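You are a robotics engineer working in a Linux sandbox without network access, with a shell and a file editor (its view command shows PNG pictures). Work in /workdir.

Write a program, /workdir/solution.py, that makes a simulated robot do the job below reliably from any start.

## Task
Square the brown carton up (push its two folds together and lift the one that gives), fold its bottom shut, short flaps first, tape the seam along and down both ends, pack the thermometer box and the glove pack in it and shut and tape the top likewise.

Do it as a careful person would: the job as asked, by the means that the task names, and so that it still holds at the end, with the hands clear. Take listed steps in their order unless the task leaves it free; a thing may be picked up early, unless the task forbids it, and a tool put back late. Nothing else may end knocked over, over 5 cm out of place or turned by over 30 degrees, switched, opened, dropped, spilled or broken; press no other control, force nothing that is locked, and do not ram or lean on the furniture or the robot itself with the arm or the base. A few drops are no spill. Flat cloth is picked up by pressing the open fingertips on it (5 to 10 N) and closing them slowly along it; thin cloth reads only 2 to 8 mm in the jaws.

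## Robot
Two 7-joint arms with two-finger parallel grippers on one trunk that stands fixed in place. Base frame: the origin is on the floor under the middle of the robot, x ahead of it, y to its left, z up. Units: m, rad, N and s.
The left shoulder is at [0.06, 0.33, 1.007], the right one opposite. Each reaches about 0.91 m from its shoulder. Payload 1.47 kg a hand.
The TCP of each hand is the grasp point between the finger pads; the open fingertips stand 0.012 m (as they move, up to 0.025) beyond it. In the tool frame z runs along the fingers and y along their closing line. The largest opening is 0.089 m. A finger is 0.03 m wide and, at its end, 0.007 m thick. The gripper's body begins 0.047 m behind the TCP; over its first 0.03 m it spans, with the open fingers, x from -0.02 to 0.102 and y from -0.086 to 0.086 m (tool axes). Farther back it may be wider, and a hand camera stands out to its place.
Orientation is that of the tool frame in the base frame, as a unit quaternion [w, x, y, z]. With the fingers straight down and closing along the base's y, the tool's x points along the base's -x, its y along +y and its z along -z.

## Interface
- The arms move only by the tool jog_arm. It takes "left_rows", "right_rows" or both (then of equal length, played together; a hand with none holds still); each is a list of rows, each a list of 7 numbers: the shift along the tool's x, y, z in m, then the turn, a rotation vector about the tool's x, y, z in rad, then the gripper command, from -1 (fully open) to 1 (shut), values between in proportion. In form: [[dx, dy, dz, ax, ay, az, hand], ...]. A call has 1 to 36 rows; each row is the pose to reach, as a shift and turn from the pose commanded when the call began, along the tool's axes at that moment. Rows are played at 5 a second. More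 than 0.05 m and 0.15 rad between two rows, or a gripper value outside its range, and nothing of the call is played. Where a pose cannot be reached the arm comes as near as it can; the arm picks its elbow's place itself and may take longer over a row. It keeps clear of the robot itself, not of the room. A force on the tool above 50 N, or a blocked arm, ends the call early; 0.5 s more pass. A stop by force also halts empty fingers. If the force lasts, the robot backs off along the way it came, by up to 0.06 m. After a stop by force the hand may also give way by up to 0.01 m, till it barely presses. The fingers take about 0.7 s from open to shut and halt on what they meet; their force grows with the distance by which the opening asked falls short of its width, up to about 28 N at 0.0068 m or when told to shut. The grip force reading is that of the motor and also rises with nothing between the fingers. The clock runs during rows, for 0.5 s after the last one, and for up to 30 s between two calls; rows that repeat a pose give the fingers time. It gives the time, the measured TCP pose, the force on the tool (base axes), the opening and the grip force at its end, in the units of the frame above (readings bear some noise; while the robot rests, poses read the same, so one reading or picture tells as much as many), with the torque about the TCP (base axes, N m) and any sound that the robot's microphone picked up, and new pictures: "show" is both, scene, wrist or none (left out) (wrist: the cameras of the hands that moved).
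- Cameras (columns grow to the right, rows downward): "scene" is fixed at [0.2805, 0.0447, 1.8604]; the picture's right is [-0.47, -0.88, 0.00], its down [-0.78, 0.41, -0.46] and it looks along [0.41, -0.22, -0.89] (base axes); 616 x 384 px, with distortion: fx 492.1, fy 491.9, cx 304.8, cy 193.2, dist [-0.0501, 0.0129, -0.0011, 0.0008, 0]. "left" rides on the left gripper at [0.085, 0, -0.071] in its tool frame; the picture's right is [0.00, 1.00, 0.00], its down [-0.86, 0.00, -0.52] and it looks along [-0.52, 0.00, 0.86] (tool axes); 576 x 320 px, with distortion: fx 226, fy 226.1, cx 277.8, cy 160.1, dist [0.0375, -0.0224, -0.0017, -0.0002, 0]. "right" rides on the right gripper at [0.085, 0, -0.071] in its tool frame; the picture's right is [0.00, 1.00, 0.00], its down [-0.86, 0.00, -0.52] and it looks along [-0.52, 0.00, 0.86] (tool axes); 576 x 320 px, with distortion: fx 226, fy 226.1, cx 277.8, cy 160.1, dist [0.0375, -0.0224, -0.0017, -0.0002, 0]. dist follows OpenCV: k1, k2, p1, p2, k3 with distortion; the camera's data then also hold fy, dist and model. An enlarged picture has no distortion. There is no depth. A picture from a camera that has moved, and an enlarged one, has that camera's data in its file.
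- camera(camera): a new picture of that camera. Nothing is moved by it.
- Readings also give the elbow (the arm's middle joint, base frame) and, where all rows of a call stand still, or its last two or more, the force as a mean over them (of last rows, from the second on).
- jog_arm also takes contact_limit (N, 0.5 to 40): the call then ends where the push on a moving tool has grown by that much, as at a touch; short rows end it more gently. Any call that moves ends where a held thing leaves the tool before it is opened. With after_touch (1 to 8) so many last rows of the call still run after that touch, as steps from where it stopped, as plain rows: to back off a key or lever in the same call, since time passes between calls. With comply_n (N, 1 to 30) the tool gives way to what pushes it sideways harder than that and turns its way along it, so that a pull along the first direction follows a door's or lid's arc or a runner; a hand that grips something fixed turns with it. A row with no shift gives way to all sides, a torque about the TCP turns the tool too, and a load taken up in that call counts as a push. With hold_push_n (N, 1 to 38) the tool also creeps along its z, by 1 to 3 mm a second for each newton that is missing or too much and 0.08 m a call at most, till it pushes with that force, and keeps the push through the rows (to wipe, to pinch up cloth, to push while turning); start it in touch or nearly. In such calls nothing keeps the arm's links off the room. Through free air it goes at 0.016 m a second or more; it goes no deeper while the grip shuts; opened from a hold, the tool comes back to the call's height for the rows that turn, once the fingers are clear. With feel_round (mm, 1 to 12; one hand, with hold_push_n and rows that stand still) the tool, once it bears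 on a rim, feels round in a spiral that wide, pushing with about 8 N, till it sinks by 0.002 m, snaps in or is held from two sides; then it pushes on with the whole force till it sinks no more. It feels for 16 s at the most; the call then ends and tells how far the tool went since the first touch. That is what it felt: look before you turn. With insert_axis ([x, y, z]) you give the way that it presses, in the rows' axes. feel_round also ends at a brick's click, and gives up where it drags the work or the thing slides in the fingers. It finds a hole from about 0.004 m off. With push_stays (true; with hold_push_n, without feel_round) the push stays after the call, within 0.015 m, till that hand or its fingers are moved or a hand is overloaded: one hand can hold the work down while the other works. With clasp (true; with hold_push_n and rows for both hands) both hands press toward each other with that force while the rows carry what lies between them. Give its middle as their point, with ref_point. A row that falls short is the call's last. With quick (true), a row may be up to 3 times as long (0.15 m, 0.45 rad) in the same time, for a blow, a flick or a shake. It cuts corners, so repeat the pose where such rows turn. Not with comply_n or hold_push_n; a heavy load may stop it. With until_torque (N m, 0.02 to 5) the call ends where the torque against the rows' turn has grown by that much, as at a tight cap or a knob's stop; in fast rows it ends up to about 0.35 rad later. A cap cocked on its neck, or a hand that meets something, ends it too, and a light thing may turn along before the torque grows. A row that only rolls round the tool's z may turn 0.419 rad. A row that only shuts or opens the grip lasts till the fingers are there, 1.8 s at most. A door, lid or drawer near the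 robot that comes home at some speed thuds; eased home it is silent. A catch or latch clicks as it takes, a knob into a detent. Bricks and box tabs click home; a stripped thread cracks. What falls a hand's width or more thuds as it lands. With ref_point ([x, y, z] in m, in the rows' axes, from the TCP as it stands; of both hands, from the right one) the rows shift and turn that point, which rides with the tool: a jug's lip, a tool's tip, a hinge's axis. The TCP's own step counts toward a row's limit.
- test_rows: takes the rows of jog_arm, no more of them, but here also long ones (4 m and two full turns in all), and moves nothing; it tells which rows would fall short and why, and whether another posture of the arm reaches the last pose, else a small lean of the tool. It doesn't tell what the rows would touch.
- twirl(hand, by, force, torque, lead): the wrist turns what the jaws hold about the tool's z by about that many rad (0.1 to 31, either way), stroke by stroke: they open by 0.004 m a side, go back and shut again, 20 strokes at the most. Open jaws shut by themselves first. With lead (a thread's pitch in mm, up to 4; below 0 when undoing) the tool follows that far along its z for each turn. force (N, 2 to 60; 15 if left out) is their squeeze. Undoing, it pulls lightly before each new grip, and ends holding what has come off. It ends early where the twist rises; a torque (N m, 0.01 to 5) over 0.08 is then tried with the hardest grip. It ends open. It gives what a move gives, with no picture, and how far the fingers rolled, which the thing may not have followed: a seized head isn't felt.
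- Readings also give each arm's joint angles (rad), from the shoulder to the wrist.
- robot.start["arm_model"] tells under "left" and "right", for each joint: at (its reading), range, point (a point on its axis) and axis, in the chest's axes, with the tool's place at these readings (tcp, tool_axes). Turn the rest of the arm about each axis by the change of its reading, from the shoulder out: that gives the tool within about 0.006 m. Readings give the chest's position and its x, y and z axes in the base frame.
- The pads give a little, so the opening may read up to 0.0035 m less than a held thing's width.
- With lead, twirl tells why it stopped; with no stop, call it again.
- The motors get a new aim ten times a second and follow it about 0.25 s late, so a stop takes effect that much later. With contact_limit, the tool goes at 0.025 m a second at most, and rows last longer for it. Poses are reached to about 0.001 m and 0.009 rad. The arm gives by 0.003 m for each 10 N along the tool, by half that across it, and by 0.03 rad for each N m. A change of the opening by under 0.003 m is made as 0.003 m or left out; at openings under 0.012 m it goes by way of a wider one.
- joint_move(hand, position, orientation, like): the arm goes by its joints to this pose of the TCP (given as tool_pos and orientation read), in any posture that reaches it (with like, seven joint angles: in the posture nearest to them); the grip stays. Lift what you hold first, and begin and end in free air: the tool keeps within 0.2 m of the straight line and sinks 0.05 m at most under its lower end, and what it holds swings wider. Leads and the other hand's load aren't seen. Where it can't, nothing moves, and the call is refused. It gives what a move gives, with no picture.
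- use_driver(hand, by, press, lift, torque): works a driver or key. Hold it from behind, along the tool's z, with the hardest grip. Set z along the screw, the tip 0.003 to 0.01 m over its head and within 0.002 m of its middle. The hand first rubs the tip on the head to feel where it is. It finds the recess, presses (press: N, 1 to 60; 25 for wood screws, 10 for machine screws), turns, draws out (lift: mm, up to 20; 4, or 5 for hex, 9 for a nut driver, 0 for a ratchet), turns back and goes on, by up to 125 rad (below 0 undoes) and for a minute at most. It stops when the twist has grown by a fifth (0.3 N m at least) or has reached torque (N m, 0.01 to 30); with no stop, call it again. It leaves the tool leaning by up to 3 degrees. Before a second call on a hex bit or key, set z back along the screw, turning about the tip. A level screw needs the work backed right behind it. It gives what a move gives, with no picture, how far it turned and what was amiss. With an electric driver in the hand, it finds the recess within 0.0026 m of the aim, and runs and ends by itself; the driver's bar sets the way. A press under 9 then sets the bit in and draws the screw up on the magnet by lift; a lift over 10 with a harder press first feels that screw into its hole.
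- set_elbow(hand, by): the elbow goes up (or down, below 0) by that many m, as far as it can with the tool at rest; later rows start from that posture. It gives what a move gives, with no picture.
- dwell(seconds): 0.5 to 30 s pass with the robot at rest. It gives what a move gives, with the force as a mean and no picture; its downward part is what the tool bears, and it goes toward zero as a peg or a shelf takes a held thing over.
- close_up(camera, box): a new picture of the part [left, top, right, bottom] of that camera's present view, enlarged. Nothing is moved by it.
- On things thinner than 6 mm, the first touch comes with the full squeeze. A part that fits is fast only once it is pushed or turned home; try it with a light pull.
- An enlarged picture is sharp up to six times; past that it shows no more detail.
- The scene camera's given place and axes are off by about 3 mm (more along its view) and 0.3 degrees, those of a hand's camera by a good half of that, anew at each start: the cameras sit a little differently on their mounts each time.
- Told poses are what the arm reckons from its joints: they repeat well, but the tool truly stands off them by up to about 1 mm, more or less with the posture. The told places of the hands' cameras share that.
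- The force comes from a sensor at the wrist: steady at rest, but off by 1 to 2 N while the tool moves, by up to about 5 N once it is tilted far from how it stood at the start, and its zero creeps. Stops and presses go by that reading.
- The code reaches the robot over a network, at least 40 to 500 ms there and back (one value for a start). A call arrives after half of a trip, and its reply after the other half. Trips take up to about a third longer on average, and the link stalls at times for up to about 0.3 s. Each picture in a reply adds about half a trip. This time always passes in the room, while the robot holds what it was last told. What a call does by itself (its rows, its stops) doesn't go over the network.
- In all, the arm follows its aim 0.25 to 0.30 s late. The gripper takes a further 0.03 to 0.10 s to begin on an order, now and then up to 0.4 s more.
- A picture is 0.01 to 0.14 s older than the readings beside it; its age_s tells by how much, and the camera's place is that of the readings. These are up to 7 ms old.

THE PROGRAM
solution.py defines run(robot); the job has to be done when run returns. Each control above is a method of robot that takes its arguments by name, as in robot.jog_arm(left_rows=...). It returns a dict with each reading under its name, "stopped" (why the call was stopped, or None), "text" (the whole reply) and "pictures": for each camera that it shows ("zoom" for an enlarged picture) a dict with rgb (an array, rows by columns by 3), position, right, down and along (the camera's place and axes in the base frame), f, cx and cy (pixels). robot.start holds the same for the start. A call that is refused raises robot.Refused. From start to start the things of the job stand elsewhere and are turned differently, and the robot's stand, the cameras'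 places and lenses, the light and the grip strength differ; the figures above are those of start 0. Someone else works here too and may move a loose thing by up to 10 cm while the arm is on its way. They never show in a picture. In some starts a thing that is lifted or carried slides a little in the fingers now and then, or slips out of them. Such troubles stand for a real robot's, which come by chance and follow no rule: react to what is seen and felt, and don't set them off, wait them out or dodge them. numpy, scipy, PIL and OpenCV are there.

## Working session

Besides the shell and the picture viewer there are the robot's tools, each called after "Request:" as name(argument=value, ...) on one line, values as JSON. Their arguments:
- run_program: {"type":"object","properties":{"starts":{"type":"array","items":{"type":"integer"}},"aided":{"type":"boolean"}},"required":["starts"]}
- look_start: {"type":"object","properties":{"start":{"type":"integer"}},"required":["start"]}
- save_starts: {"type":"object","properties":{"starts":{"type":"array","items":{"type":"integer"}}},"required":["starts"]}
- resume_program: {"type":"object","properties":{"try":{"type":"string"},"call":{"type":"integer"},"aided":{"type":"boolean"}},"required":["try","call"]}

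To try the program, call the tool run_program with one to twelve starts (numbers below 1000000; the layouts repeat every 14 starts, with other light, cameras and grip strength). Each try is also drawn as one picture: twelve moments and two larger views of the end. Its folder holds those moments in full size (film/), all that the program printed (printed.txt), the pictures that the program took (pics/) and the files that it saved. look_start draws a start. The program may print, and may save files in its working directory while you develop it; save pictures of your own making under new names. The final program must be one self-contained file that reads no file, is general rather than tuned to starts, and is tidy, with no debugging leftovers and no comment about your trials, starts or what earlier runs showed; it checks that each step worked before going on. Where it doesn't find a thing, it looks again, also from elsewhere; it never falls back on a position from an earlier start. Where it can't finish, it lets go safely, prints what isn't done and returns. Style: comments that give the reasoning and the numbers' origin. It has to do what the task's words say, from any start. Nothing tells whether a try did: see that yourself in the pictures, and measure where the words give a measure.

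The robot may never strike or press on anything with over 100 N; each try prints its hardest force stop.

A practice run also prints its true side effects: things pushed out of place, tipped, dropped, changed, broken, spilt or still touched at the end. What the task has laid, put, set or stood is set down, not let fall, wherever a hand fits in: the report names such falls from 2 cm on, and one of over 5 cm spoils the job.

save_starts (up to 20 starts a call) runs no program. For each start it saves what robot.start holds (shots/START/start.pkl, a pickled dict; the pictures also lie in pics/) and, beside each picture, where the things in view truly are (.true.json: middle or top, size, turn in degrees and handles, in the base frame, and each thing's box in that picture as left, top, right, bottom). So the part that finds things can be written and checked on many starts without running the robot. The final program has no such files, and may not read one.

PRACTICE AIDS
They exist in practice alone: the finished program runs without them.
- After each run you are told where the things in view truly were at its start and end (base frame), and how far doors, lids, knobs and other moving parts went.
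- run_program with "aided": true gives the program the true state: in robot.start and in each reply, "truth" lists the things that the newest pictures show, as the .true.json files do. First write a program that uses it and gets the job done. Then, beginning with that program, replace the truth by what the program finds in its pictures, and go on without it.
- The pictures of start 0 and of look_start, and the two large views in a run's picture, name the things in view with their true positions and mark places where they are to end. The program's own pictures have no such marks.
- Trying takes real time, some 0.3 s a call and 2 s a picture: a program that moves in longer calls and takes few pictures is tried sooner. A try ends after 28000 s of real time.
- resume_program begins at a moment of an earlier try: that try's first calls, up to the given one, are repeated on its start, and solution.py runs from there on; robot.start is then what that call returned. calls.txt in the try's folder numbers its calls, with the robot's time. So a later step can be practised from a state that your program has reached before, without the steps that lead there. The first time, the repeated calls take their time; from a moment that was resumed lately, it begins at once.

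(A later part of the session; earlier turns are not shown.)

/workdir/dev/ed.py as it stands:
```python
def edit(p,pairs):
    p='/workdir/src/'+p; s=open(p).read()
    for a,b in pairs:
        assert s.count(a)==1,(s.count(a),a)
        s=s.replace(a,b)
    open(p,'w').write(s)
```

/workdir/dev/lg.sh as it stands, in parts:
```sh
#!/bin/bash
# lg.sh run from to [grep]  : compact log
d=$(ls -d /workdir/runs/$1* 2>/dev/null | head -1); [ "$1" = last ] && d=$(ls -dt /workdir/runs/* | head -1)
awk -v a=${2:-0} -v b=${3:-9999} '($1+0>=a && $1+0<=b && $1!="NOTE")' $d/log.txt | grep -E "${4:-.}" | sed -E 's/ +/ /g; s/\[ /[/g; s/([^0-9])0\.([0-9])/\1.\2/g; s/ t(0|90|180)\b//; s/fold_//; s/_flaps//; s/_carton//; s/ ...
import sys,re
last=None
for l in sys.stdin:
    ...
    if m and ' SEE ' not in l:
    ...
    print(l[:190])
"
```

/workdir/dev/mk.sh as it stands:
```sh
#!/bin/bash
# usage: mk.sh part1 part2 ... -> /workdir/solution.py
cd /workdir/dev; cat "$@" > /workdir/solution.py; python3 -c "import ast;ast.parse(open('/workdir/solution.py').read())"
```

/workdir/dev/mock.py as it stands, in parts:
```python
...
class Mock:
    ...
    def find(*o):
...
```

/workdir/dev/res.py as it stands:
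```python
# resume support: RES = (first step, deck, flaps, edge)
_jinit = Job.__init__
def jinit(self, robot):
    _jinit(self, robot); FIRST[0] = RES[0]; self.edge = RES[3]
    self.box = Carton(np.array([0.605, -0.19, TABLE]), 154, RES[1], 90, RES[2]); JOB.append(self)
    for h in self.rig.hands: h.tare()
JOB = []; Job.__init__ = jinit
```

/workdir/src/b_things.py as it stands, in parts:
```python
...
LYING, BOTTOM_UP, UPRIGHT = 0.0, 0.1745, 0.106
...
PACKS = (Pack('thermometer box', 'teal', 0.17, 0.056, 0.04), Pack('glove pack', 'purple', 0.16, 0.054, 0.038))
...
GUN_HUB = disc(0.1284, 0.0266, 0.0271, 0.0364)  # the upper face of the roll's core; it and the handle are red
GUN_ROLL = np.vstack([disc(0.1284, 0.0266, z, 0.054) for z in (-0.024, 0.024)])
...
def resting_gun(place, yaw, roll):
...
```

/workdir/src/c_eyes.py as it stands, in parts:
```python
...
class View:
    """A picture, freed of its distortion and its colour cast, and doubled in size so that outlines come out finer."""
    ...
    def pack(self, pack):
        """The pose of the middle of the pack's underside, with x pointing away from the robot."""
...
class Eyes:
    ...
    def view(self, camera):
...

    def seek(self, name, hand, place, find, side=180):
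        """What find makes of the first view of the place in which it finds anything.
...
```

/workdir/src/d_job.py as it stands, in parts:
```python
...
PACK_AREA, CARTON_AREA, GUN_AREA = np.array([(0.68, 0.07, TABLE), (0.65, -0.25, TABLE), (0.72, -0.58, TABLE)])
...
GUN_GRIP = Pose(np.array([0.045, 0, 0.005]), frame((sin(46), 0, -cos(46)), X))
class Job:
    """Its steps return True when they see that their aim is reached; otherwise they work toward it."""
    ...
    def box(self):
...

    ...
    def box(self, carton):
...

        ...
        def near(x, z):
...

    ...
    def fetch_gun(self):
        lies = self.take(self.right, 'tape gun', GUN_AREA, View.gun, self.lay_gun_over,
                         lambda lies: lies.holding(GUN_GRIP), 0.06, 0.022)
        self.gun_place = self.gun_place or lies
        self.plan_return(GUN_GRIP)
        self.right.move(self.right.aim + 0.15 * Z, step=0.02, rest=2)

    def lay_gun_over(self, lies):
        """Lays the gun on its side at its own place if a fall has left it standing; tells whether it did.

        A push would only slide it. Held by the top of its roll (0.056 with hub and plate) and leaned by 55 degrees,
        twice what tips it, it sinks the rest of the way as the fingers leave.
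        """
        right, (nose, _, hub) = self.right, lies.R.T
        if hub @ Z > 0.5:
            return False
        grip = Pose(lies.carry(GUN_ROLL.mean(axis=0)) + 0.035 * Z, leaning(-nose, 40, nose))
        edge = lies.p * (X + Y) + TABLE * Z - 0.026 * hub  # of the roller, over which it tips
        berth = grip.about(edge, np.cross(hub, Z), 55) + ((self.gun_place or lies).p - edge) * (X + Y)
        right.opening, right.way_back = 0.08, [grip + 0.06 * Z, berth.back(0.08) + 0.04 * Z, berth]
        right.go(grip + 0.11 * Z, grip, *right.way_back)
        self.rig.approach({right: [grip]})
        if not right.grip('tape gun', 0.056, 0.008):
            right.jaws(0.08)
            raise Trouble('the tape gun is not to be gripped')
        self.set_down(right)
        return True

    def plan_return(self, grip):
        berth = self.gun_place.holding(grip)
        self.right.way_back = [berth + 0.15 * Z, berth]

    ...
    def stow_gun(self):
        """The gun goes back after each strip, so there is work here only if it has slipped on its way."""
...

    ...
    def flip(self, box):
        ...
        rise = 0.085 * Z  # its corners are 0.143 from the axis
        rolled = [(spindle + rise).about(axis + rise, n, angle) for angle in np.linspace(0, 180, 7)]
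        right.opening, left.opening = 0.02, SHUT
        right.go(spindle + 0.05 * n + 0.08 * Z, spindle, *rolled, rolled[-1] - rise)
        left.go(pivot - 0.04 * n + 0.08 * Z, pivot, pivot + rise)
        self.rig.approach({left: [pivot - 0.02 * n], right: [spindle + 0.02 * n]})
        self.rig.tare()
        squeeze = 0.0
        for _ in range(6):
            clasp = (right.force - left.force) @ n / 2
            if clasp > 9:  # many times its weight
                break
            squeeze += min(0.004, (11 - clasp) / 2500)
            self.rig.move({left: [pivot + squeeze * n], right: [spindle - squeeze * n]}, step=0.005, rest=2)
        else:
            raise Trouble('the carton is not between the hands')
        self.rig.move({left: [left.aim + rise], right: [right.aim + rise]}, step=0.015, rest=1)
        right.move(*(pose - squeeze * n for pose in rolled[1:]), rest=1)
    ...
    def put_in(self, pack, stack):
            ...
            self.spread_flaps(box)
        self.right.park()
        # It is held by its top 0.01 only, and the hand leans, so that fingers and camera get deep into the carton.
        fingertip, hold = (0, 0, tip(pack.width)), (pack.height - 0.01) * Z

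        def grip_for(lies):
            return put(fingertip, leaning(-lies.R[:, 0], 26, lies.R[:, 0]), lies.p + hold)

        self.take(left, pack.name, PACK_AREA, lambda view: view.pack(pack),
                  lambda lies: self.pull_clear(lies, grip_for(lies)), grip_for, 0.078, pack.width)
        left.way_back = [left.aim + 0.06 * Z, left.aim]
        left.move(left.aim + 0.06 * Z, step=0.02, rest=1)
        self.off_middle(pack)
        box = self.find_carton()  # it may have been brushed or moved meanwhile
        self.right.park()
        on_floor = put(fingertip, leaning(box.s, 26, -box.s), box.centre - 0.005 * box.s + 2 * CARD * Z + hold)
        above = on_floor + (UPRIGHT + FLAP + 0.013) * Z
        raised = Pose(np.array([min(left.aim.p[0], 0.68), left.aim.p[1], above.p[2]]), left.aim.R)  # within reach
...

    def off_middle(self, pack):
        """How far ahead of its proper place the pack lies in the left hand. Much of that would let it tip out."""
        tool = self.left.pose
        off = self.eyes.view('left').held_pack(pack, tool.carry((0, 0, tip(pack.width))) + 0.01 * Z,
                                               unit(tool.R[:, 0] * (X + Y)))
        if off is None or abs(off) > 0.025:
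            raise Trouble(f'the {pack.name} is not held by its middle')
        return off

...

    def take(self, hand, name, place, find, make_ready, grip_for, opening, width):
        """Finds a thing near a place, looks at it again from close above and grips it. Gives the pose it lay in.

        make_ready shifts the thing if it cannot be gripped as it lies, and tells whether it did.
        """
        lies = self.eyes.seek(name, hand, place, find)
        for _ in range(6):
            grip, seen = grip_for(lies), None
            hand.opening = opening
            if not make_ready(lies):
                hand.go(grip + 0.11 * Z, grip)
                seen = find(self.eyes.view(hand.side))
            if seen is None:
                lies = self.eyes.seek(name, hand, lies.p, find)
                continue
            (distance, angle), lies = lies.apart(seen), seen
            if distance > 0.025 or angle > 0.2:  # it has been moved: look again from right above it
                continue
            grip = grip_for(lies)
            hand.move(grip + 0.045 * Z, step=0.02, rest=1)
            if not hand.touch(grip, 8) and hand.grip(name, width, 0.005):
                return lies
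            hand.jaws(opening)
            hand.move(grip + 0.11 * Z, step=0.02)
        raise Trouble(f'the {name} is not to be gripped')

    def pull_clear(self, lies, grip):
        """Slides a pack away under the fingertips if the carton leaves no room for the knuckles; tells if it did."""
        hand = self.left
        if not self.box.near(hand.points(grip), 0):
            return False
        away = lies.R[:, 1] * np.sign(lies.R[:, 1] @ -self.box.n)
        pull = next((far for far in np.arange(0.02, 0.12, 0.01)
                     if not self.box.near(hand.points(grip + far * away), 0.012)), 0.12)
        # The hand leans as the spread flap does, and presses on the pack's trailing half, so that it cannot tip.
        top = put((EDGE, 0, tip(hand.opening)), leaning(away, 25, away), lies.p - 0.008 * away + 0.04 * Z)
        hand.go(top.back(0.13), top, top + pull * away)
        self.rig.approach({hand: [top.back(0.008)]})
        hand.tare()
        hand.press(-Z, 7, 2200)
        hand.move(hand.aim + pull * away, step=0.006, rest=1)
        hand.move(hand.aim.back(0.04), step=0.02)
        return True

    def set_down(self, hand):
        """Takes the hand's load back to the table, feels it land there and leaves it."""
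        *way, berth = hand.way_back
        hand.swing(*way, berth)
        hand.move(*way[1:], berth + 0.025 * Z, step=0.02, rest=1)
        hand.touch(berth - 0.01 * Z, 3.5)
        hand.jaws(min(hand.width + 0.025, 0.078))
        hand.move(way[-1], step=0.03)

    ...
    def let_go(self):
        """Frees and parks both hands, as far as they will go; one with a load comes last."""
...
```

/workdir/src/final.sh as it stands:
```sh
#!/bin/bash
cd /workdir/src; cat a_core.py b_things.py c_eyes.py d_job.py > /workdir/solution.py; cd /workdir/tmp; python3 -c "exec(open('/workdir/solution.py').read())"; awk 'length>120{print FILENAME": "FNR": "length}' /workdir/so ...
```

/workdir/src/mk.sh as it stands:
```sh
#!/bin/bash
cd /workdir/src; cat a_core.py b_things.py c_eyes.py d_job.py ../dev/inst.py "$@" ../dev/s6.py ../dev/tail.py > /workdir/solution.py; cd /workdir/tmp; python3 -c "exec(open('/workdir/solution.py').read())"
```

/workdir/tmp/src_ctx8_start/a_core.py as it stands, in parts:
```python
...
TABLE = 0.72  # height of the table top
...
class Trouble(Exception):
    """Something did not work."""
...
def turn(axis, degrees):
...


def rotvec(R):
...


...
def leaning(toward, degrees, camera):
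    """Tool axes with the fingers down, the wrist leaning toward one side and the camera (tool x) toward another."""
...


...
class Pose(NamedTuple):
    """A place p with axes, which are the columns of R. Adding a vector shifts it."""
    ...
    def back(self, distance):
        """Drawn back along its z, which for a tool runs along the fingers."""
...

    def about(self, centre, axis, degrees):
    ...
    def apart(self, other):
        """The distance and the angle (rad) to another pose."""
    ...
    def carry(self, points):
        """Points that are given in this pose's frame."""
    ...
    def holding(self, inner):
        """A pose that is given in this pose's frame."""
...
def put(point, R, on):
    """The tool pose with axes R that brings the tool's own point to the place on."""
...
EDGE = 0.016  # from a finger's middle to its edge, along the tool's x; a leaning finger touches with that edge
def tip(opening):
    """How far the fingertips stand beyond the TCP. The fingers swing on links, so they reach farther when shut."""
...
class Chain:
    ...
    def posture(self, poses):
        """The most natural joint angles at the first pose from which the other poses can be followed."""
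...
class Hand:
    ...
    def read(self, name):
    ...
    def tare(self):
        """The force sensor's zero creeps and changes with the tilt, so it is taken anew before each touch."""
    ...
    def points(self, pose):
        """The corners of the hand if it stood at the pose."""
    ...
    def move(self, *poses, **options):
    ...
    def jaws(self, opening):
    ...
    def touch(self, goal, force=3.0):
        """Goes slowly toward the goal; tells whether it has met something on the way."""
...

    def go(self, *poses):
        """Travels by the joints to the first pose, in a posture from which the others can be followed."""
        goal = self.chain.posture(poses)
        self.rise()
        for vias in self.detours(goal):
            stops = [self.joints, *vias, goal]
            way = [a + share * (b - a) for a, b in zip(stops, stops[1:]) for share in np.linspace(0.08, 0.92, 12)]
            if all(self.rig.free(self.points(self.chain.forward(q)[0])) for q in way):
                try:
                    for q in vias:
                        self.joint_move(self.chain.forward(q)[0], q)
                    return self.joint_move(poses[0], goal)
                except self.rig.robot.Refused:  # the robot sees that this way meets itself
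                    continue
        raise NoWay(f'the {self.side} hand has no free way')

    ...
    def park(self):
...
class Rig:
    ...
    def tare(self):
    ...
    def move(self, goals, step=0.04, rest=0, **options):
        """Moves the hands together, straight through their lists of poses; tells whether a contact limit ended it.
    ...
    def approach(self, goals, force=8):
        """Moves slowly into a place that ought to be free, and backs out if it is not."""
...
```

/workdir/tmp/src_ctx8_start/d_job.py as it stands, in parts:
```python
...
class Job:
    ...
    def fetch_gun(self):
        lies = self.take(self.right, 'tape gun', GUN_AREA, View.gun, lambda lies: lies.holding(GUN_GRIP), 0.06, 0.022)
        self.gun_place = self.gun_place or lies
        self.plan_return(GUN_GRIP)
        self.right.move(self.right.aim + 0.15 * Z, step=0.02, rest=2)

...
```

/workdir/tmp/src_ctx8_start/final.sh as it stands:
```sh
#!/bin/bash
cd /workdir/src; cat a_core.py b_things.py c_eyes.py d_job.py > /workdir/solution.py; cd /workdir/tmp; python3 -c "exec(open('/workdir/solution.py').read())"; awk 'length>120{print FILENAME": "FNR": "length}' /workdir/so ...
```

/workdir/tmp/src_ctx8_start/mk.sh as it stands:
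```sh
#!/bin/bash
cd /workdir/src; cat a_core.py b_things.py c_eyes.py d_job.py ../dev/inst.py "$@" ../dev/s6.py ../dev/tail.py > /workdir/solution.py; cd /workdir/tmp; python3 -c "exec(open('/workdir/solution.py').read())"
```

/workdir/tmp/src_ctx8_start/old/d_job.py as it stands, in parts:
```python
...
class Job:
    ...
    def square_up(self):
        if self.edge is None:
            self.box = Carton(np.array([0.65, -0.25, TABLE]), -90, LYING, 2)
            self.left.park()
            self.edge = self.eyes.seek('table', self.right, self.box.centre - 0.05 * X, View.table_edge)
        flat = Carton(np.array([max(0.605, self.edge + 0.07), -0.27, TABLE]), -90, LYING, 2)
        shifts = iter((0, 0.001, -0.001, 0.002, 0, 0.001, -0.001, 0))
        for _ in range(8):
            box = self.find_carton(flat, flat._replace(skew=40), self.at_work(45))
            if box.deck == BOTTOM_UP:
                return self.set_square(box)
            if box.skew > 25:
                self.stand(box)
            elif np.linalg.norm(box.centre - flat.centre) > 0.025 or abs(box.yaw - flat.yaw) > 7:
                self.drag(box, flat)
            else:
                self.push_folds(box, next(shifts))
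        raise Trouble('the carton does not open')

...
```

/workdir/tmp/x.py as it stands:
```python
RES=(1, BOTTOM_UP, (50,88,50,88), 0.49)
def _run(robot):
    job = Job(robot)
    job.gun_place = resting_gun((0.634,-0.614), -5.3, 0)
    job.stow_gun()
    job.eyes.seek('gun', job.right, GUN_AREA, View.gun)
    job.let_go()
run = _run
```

```bash
cd /workdir/src; cat > /workdir/tmp/e.py <<'EOF'
exec(open('/workdir/dev/ed.py').read())
edit('a_core.py',[("""    def go(self, *poses):
""","""    def reaches(self, *poses):
        try:
            self.chain.posture(poses)
        except NoWay:
            return False
        return True

    def go(self, *poses):
""")])
s=open('d_job.py').read()
a=s.index("    def lay_gun_over"); b=s.index("    def plan_return")
s=s[:a]+'''    def ready_gun(self, lies, grip):
        """A fall may leave the gun standing, or with its handle where the hand cannot get at it."""
        right, hub = self.right, lies.carry(GUN_HUB.mean(axis=0))
        if lies.R[2, 2] < 0.5:
            self.lay_gun_over(lies)
        elif self.box.near(right.points(grip), 0.015) or not right.reaches(grip + 0.11 * Z, grip):
            # The fingertips stand on the roll, on either side of the hub, and turn the nose away from the robot.
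            inward = (right.chain.points[0] - hub) * (X + Y)
            top = put((-EDGE, 0, tip(0.08)), leaning(inward, 40, -inward), hub)
            right.opening, angle = 0.08, np.clip(-np.degrees(rotvec(lies.R)[2]), -35, 35)
            self.pull(right, top, top.about(hub, Z, angle) + (GUN_AREA - hub) * (X + Y))
        else:
            return True
        return False

    def lay_gun_over(self, lies):
        """Takes the standing gun by the top of its roll (0.056 with hub and plate); a push would only slide it.

        Set down leaning by 55 degrees, twice what tips it, it sinks on to its side as the fingers leave.
        """
        right, (nose, _, hub) = self.right, lies.R.T
        roll = lies.carry(GUN_ROLL.mean(axis=0))
        grip = Pose(roll + 0.035 * Z, leaning(-nose, 40, nose))
        edge = roll * (X + Y) + TABLE * Z - 0.026 * hub  # over which it tips
        berth = grip.about(edge, np.cross(hub, Z), 55) + GUN_AREA - edge
        right.opening, right.way_back = 0.08, [grip + 0.06 * Z, berth.back(0.08) + 0.04 * Z, berth]
        right.go(grip + 0.11 * Z, grip, *right.way_back)
        self.rig.approach({right: [grip]})
        if not right.grip('tape gun', 0.056, 0.008):
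            right.jaws(0.08)
            raise Trouble('the tape gun is not to be gripped')
        self.set_down(right)

'''+s[b:]
a=s.index("    def pull_clear"); b=s.index("    def set_down")
s=s[:a]+'''    def pull(self, hand, top, goal):
        """Presses the fingertips on a thing at the pose top and takes it along: they hold better than the table."""
        hand.go(top.back(0.13), top, goal)
        self.rig.approach({hand: [top.back(0.008)]})
        hand.tare()
        hand.press(-Z, 7, 2200)
        hand.move(goal + (hand.aim.p - top.p), step=0.006, rest=1)
        hand.move(hand.aim.back(0.04), step=0.02)

'''+s[b:]
s=s.replace('''    def off_middle(self, pack):''','''    def ready_pack(self, lies, grip):
        """A pack may lie too near the carton for the knuckles to get beside it, or too far off for this grip."""
        left, top = self.left, lies.p + 0.04 * Z
        if self.box.near(left.points(grip), 0):
            way = lies.R[:, 1] * np.sign(lies.R[:, 1] @ -self.box.n)
            far = next((far for far in np.arange(0.02, 0.12, 0.01)
                        if not self.box.near(left.points(grip + far * way), 0.012)), 0.12)
            # The hand leans as the spread flap does, and presses on the pack's trailing half, so that it cannot tip.
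            press = put((EDGE, 0, tip(left.opening)), leaning(way, 25, way), top - 0.008 * way)
        elif not left.reaches(grip + 0.11 * Z, grip):
            way, far, left.opening = -lies.R[:, 0], 0.06, 0.02  # lengthwise, it does not run into the other one
            press = put((-EDGE, 0, tip(left.opening)), leaning(way, 45, -way), top + 0.04 * way)
        else:
            return True
        self.pull(left, press, press + far * way)
        return False

    def off_middle(self, pack):''')
open('d_job.py','w').write(s)
edit('d_job.py',[("""View.gun, self.lay_gun_over,
                         lambda lies: lies.holding(GUN_GRIP), 0.06, 0.022)""","""View.gun, lambda lies: lies.holding(GUN_GRIP),
                         self.ready_gun, 0.06, 0.022)"""),
("""lambda view: view.pack(pack),
                  lambda lies: self.pull_clear(lies, grip_for(lies)), grip_for, 0.078, pack.width)""",
"""lambda view: view.pack(pack), grip_for, self.ready_pack,
                  0.078, pack.width)"""),
("find, make_ready, grip_for, opening, width):","find, grip_for, ready, opening, width):"),
("        make_ready shifts the thing if it cannot be gripped as it lies, and tells whether it did.\n",
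 "        ready tells whether the thing can be gripped as it lies, and shifts it if not.\n"),
("            if not make_ready(lies):\n","            if ready(lies, grip):\n"),
("        for _ in range(6):\n            grip, seen","        for _ in range(8):\n            grip, seen"),
])
EOF
python3 /workdir/tmp/e.py; ./final.sh; ./mk.sh ../dev/res.py ../tmp/x.py; grep -n camera ../runs/067_start201/calls.txt | sed -n 9,14p; sed -n 158,172p ../runs/067_start201/calls.txt
```

```text
108:108 299.5 s camera
110:110 303.0 s camera
148:148 399.1 s camera
151:151 408.0 s camera
164:164 449.2 s camera
178:178 489.8 s camera
158 425.2 s jog_arm
159 426.3 s jog_arm
160 433.3 s joint_move
161 439.6 s joint_move
162 442.0 s jog_arm
163 448.9 s joint_move
164 449.2 s camera
165 453.3 s jog_arm
166 458.9 s joint_move
167 460.6 s jog_arm
168 465.1 s jog_arm
169 472.2 s joint_move
170 473.9 s jog_arm
171 477.3 s jog_arm
172 479.0 s jog_arm
```

```bash
cd /workdir/src; cat > /workdir/tmp/x.py <<'EOF'
RES=(1, BOTTOM_UP, (50,88,50,88), 0.54)
_j2 = Job.__init__
def j2(self, robot):
    _j2(self, robot); self.gun_place = resting_gun((0.66,-0.678), 22, 0)
Job.__init__ = j2
_s2 = Job.steps
Job.steps = lambda self: _s2(self)[:1]
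EOF
./mk.sh ../dev/res.py ../tmp/x.py
```

```text
(no output)
```

Request:
resume_program(try="067_start201", call=161, aided=true)

```text
start 201: the program ran to its end; ended at 662 s after 82 calls; force stops 0; side effects: none; picture: runs/068_start201/film.png
truly, at the start (base frame, m): thermometer box middle [0.73, 0.013, 0.74], turned -6.0 degrees; brown carton inside top [0.598, -0.164, 0.793], turned -77.0 degrees; glove pack middle [0.664, 0.148, 0.739], turned -27.0 degrees; brown carton front bottom flap middle [0.557, -0.173, 0.722], turned to 0.0 degrees (shut 90.0, open 0.0); brown carton left bottom flap middle [0.553, -0.138, 0.728], turned to 0.0 degrees (shut 90.0, open 0.0); brown carton back bottom flap middle [0.589, -0.309, 0.731], turned to 0.0 degrees (shut 90.0, open 0.0); brown carton left wall middle [0.633, -0.119, 0.728], turned to 2.0 degrees (shut 90.0, open 0.0); brown carton back wall middle [0.673, -0.29, 0.731], turned to 178.0 degrees (shut 90.0, open 0.0); pleated filter middle [0.7, 0.335, 0.731], turned 180.0 degrees
truly, at the end (base frame, m): brown carton middle [0.633, -0.107, 0.841], turned 160.0 degrees; thermometer box middle [0.73, 0.013, 0.74], turned -6.0 degrees; brown carton inside top [0.609, -0.174, 0.886], turned 160.0 degrees; glove pack middle [0.664, 0.148, 0.739], turned -27.0 degrees; brown carton back bottom flap middle [0.591, -0.206, 0.892], turned to 90.1 degrees (shut 90.0, open 0.0); brown carton back wall middle [0.579, -0.24, 0.841], turned to 92.4 degrees (shut 90.0, open 0.0); brown carton right bottom flap middle [0.539, -0.15, 0.888], turned to 89.8 degrees (shut 90.0, open 0.0); brown carton right wall middle [0.506, -0.137, 0.841], turned to 87.6 degrees (shut 90.0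, open 0.0); brown carton front bottom flap middle [0.621, -0.14, 0.892], turned to 90.2 degrees (shut 90.0, open 0.0); brown carton left bottom flap middle [0.673, -0.197, 0.888], turned to 89.8 degrees (shut 90.0, open 0.0); brown carton back top flap middle [0.579, -0.24, 0.755], turned to 0.9 degrees (shut 90.0, open 0.0)
truly, parts that move: brown carton front bottom flap turns from 90 (shut) to 0 (open) degrees: 0 at the start, -3.8 to 90.3 on the way, 90.2 at the end; brown carton left bottom flap turns from 90 (shut) to 0 (open) degrees: 0 at the start, 0 to 94.8 on the way, 89.8 at the end; brown carton back bottom flap turns from 90 (shut) to 0 (open) degrees: 0 at the start, -5 to 90.3 on the way, 90.1 at the end; brown carton left wall turns from 90 (shut) to 0 (open) degrees: 2 at the start, 2 to 103.8 on the way, 87.6 at the end; brown carton back wall turns from 90 (shut) to 0 (open) degrees: 178 at the start, 76.2 to 178 on the way, 92.4 at the end; brown carton back top flap turns from 90 (shut) to 0 (open) degrees: 0 at the start, -3.1 to 2.2 on the way, 0.9 at the end; brown carton left top flap turns from 90 (shut) to 0 (open) degrees: 0 at the start, 0 to 0 on the way, 0 at the end; brown carton front top flap turns from 90 (shut) to 0 (open) degrees: 0 at the start, -1.4 to 3.1 on the way, 0.1 at the end
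STEPS 80s
```

```bash
cd /workdir; dev/lg.sh last 14 45 | grep -v TAPE | sed -E 's/(Th|Gl)\([^)]*\) ?//g; s/[bflr][BT]-?[0-9]+ //g; s/[CF]\[[^]]*\]//; s/sk8.//' | cut -c1-110
```

```text
14 right_flap:1151 [4,-2,14]41 [0,0,0]0   y157
15 right_flap:1154 [4,-2,14]41 [1,0,-1]0 
16 take:1414 [4,-2,14]41 [0,-1,0]89 
17 take:1414 [4,-2,14]41 [0,0,0]89 Gun(.686,-.698,.749,26,0)
18 SEE 2 right gun [.614 -.757 .749] y26.9 | [[.61 -.755 .749]] 26.
19 take:1419 [4,-2,14]41 [0,0,0]60  Gun(.686,-.698,.749,26,0)
20 take:1419 [3,-2,14]41 [0,-1,0]60  Gun(.686,-.698,.749,26,0)
21 SEE 3 right gun [.608 -.756 .749] y26.4 | [[.61 -.755 .749]] 26.
22 take:1428 [3,-2,13]41 [0,0,-1]60  Gun(.686,-.698,.749,26,0)
23 take:1429 [3,-2,13]41 [0,0,-1]60  Gun(.686,-.698,.749,26,0)
24 take:1429 [3,-2,14]41 [0,-1,0]22  Gun(.686,-.697,.749,26,0)
25 fetch_gun:1161 [3,-2,14]41 [0,-1,-5]22  Gun(.686,-.697,.899,26,1)
26 tape:1217 [3,-1,14]41 [1,-1,-5]22  Gun(.715,-.381,1.017,-6,91)
27 SEE 4 right held_gun [.001 .001 -0. ] rot-1.2
28 tape:1226 [3,-1,14]41 [1,-1,-5]22  Gun(.773,-.243,.985,-44,89)
29 SEE 5 right held_gun [.001 .001 -.001] rot-1.1
30 tape:1226 [3,-2,14]41 [0,-1,-5]22 Gun(.763,-.238,.985,-44,89)
31 tape:1230 [3,-2,14]41 [-1,0,0]22 Gun(.757,-.235,.986,-40,89)
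32 tape:1230 [3,-2,13]41 [-3,1,0]22 Gun(.753,-.234,.987,-33,89)
33 tape:1230 [4,-2,14]41 [-4,0,0]22 Gun(.751,-.234,.987,-31,89) r
34 tape:1230 [4,-2,14]41 [-5,0,0]22 Gun(.750,-.234,.988,-30,89) 
35 tape:1232 [6,-2,14]41 [-4,0,0]22 Gun(.750,-.233,1.031,-31,89)  rr
36 tape:1233 [2,-2,13]41 [0,0,0]22 Gun(.735,-.226,1.051,-35,90) 
37 tape:1235 [2,-1,13]41 [0,0,7]22 Gun(.735,-.226,1.049,-31,90) r
38 tape:1235 [2,-1,13]41 [0,0,8]22 Gun(.735,-.227,1.049,-29,90)
39 tape:1237 [2,-1,13]41 [-1,0,8]22 Gun(.645,-.189,1.049,-27,90) rr
40 tape:1242 [0,-1,0]40 [0,0,3]22 Gun(.644,-.189,1.049,-28,90) STOP  4 (left hand): the held thing left
41 tape:1242 [0,-1,0]40 [1,0,7]22 Gun(.645,-.189,1.049,-25,90)
42 tape:1244 [0,-1,0]0 [1,0,7]22 
43 tape:1245 [0,0,0]0 [1,0,7]22 
44 tape:1245 [0,0,0]0 [1,0,7]22 
45 tape:1245 [0,-1,0]0 [1,0,7]22 
```

```bash
cd /workdir/src; cat > /workdir/tmp/x.py <<'EOF'
RES=(1, BOTTOM_UP, (50,88,50,88), 0.54)
def _run(robot):
    job = Job(robot); right, left = job.right, job.left
    job.box = job.box._replace(centre=np.array([0.6,-0.145,TABLE]), yaw=160)
    job.gun_place = resting_gun((0.66,-0.678), 22, 0)
    lies = job.eyes.seek('gun', right, GUN_AREA, View.gun)
    hub = lies.carry(GUN_HUB.mean(axis=0)); inward = (right.chain.points[0] - hub) * (X + Y)
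    top = put((-EDGE, 0, tip(0.08)), leaning(turn(Z,-20)@inward, 45, -turn(Z,-20)@inward), hub); right.opening = 0.08
    job.pull(right, top, top.about(hub, Z, 42) + (np.array([0.76,-0.68,0]) - hub) * (X + Y))
    right.park()
    job.stow_gun()
    right.park()
    pack = PACKS[0]
    lies = job.eyes.seek('p', left, PACK_AREA, lambda v: v.pack(pack)); way = -lies.R[:,0]; left.opening = 0.02
    press = put((-EDGE, 0, tip(left.opening)), leaning(way, 45, -way), lies.p + 0.04*Z + 0.04 * way)
    job.pull(left, press, press - 0.13*way)
    left.park()
    fingertip, hold = (0, 0, tip(pack.width)), (pack.height - 0.01) * Z
    job.take(left, pack.name, PACK_AREA, lambda view: view.pack(pack), lambda lies: put(fingertip, leaning(-lies.R[:, 0], 26, lies.R[:, 0]), lies.p + hold), job.ready_pack, 0.078, pack.width)
    left.jaws(0.078)
    job.let_go()
run = _run
EOF
./mk.sh ../dev/res.py ../tmp/x.py
```

```text
(no output)
```

Request:
resume_program(try="067_start201", call=161, aided=true)

```text
start 201: the program ran to its end; ended at 668 s after 88 calls; force stops 0; side effects: none; picture: runs/069_start201/film.png
truly, at the start (base frame, m): thermometer box middle [0.73, 0.013, 0.74], turned -6.0 degrees; brown carton inside top [0.598, -0.164, 0.793], turned -77.0 degrees; glove pack middle [0.664, 0.148, 0.739], turned -27.0 degrees; brown carton front bottom flap middle [0.557, -0.173, 0.722], turned to 0.0 degrees (shut 90.0, open 0.0); brown carton left bottom flap middle [0.553, -0.138, 0.728], turned to 0.0 degrees (shut 90.0, open 0.0); brown carton back bottom flap middle [0.589, -0.309, 0.731], turned to 0.0 degrees (shut 90.0, open 0.0); brown carton left wall middle [0.633, -0.119, 0.728], turned to 2.0 degrees (shut 90.0, open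 0.0); brown carton back wall middle [0.673, -0.29, 0.731], turned to 178.0 degrees (shut 90.0, open 0.0); pleated filter middle [0.7, 0.335, 0.731], turned 180.0 degrees
truly, at the end (base frame, m): brown carton middle [0.631, -0.111, 0.841], turned 157.0 degrees; thermometer box middle [0.787, 0.008, 0.74], turned -4.0 degrees; brown carton inside top [0.603, -0.177, 0.886], turned 157.0 degrees; glove pack middle [0.664, 0.148, 0.739], turned -27.0 degrees; brown carton back bottom flap middle [0.581, -0.215, 0.914], turned to 52.0 degrees (shut 90.0, open 0.0); brown carton back wall middle [0.569, -0.241, 0.841], turned to 92.2 degrees (shut 90.0, open 0.0); brown carton right bottom flap middle [0.534, -0.149, 0.889], turned to 88.5 degrees (shut 90.0, open 0.0); brown carton right wall middle [0.502, -0.134, 0.841], turned to 87.8 degrees (shut 90.0, open 0.0); brown carton front bottom flap middle [0.62, -0.137, 0.914], turned to 52.5 degrees (shut 90.0, open 0.0); brown carton left bottom flap middle [0.666, -0.203, 0.889], turned to 88.5 degrees (shut 90.0, open 0.0); brown carton back top flap middle [0.569, -0.241, 0.755], turned to -0.4 degrees (shut 90.0, open 0.0)
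truly, parts that move: brown carton front bottom flap turns from 90 (shut) to 0 (open) degrees: 0 at the start, 0 to 52.5 on the way, 52.5 at the end; brown carton left bottom flap turns from 90 (shut) to 0 (open) degrees: 0 at the start, 0 to 88.5 on the way, 88.5 at the end; brown carton back bottom flap turns from 90 (shut) to 0 (open) degrees: 0 at the start, 0 to 52 on the way, 52 at the end; brown carton left wall turns from 90 (shut) to 0 (open) degrees: 2 at the start, 2 to 87.8 on the way, 87.8 at the end; brown carton back wall turns from 90 (shut) to 0 (open) degrees: 178 at the start, 92.2 to 178 on the way, 92.2 at the end; brown carton right bottom flap turns from 90 (shut) to 0 (open) degrees: 88.5 at the start, 88.5 to 88.5 on the way, 88.5 at the end; brown carton right wall turns from 90 (shut) to 0 (open) degrees: 87.8 at the start, 87.8 to 87.8 on the way, 87.8 at the end; brown carton back top flap turns from 90 (shut) to 0 (open) degrees: -0.4 at the start, -0.4 to -0.4 on the way, -0.4 at the end
STEPS
```

```bash
cd /workdir; dev/lg.sh last | grep -v TAPE | sed -E 's/(Gl)\([^)]*\) ?//g; s/[bflr][BT]-?[0-9]+ //g; s/[CF]\[[^]]*\]//; s/sk8.//' | grep -E "SEE|Gun\(|Th\(|pull" | cut -c1-110
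```

```text
1 - [0,0,0]40 [0,0,0]89  Th(.730,.013,.740,-6,0)  y157
2 - [0,0,0]40 [0,0,0]89 Gun(.686,-.698,.749,26,0)
3 SEE 1 right gun [.613 -.757 .749] y26.9 | [[.61 -.755 .749]] 26.
4 pull:1437 [0,0,0]40 [0,0,0]80 
5 pull:1437 [0,-1,0]40 [0,1,0]80 
6 pull:1438 [0,0,0]40 [0,1,0]80 
7 pull:1440 [0,0,0]40 [0,0,0]80 
8 pull:1440 [-1,0,0]40 [0,0,0]80 
9 pull:1440 [0,0,0]40 [1,-1,3]80 
10 pull:1440 [0,0,0]40 [1,-1,5]80 
11 pull:1440 [0,0,0]40 [2,-1,6]80 
12 pull:1440 [0,0,0]40 [3,-1,7]80 
13 pull:1441 [0,0,0]40 [1,-1,5]80 Gun(.729,-.715,.749,50,0)
14 pull:1442 [0,0,0]40 [0,-1,0]80 Gun(.728,-.714,.749,51,0)
17 take:1414 [0,0,0]40 [1,-1,0]89 Gun(.728,-.714,.749,51,0)
18 SEE 2 right gun [.687 -.799 .749] y52.3 | [[.683 -.797 .749]] 51.
19 pull:1437 [0,0,0]40 [0,-1,0]80 
20 pull:1437 [0,0,0]40 [0,0,0]80 
21 pull:1438 [0,0,0]40 [0,0,0]80 
22 pull:1440 [0,0,0]40 [0,0,0]80 
23 pull:1440 [0,0,0]40 [0,0,0]80 
24 pull:1440 [-1,0,0]40 [1,-1,2]80 
25 pull:1440 [0,0,0]40 [2,-1,4]80 
26 pull:1440 [0,0,0]40 [3,-1,6]80 
27 pull:1440 [0,0,0]40 [3,-1,6]80 
28 pull:1441 [0,0,0]40 [0,1,6]80  Gun(.684,-.608,.749,18,0) 
29 pull:1442 [0,0,0]40 [0,1,0]80 Gun(.684,-.607,.749,20,0)
34 SEE 3 right gun [.604 -.655 .749] y20.3 | [[.602 -.655 .749]] 20.
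37 SEE 4 right gun [.6 -.656 .749] y19.9 | [[.602 -.655 .749]] 20.
40 take:1429 [0,-1,0]40 [1,-1,0]22 Gun(.684,-.606,.749,20,0)
41 fetch_gun:1161 [-1,0,0]40 [0,-1,-5]22 Gun(.684,-.606,.899,20,0)
42 set_down:1447 [0,-1,0]40 [0,-1,-5]22 Gun(.743,-.625,.899,22,0)
43 set_down:1448 [0,-1,0]40 [0,-1,-5]22 Gun(.743,-.625,.775,22,0)
44 set_down:1449 [0,0,0]40 [0,-1,-3]22 Gun(.743,-.625,.749,22,0) STOP  11 (right hand): the force on the t
50 SEE 5 left pack [.715 .013 .72 ] y-5.8 | [.73 .013 .74 ] -6.
51 pull:1437 [-1,0,0]20 [1,0,0]47 
52 pull:1437 [0,0,0]20 [0,0,0]47 
53 pull:1438 [0,0,1]20 [0,0,0]47 
54 pull:1440 [0,0,0]20 [0,0,0]47 
55 pull:1440 [0,0,0]20 [0,0,0]47 
56 pull:1440 [2,-1,4]20 [0,0,0]47 Th(.731,.013,.740,-6,0)
57 pull:1440 [3,-1,6]20 [0,0,0]47 
58 pull:1440 [3,-1,7]20 [0,0,0]47 Th(.731,.012,.740,-6,0)
59 pull:1441 [2,-1,6]20 [0,0,0]47 Th(.852,.003,.740,-4,0)
60 pull:1442 [0,0,0]20 [1,0,0]47 Th(.849,.004,.740,-4,0) 
65 SEE 6 left pack [.823 .005 .72 ] y-4.9 | [.849 .004 .74 ] -4.
66 pull:1437 [0,0,0]20 [0,0,0]47 
67 pull:1437 [0,-1,0]20 [0,0,0]47 
68 pull:1438 [0,0,0]20 [0,0,0]47 
69 pull:1440 [0,0,0]20 [0,0,0]47 
70 pull:1440 [0,0,0]20 [0,0,0]47 
71 pull:1440 [2,0,3]20 [0,0,0]47 
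72 pull:1440 [3,-1,6]20 [0,0,0]47 
73 pull:1440 [3,-1,6]20 [0,0,0]47 
74 pull:1440 [2,0,6]20 [0,0,0]47 
75 pull:1441 [-2,0,5]20 [0,0,0]47 Th(.792,.009,.740,-4,0)
76 pull:1442 [0,0,0]20 [0,0,0]47 Th(.787,.010,.740,-4,0) 
79 SEE 7 scene pack [.792 .012 .72 ] y-4.2 | [.787 .01 .74 ] -4.
82 SEE 8 left pack [.788 .007 .72 ] y-4.3 | [.787 .01 .74 ] -4.
85 take:1429 [2,-1,2]55 [0,0,0]47 Th(.787,.008,.740,-4,0)
```

```bash
cd /workdir/src; cat > /workdir/tmp/e.py <<'EOF'
s=open('d_job.py').read()
a=s.index("        lies = self.eyes.seek(name, hand, place, find)"); b=s.index("        raise Trouble(f'the {name} is not to be gripped')")
s=s[:a]+'''        lies, confirmed = self.eyes.seek(name, hand, place, find), False
        for _ in range(10):
            grip, seen = grip_for(lies), None
            hand.opening = opening
            if ready(lies, grip):
                if confirmed:
                    hand.move(grip + 0.045 * Z, step=0.02, rest=1)
                    if not hand.touch(grip, 8) and hand.grip(name, width, 0.005):
                        return lies
                    hand.jaws(opening)
                    hand.move(grip + 0.11 * Z, step=0.02)
                hand.go(grip + 0.11 * Z, grip)
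                seen = find(self.eyes.view(hand.side))
            # If it is not where it was expected, it has been moved, and is looked at again from right above it.
            confirmed = seen is not None and np.all(np.less(lies.apart(seen), (0.025, 0.2)))
            lies = seen or self.eyes.seek(name, hand, (place + lies.p) / 2, find)
'''+s[b:]
open('d_job.py','w').write(s)
EOF
python3 /workdir/tmp/e.py; ./final.sh; ./mk.sh
```

```text
(no output)
```

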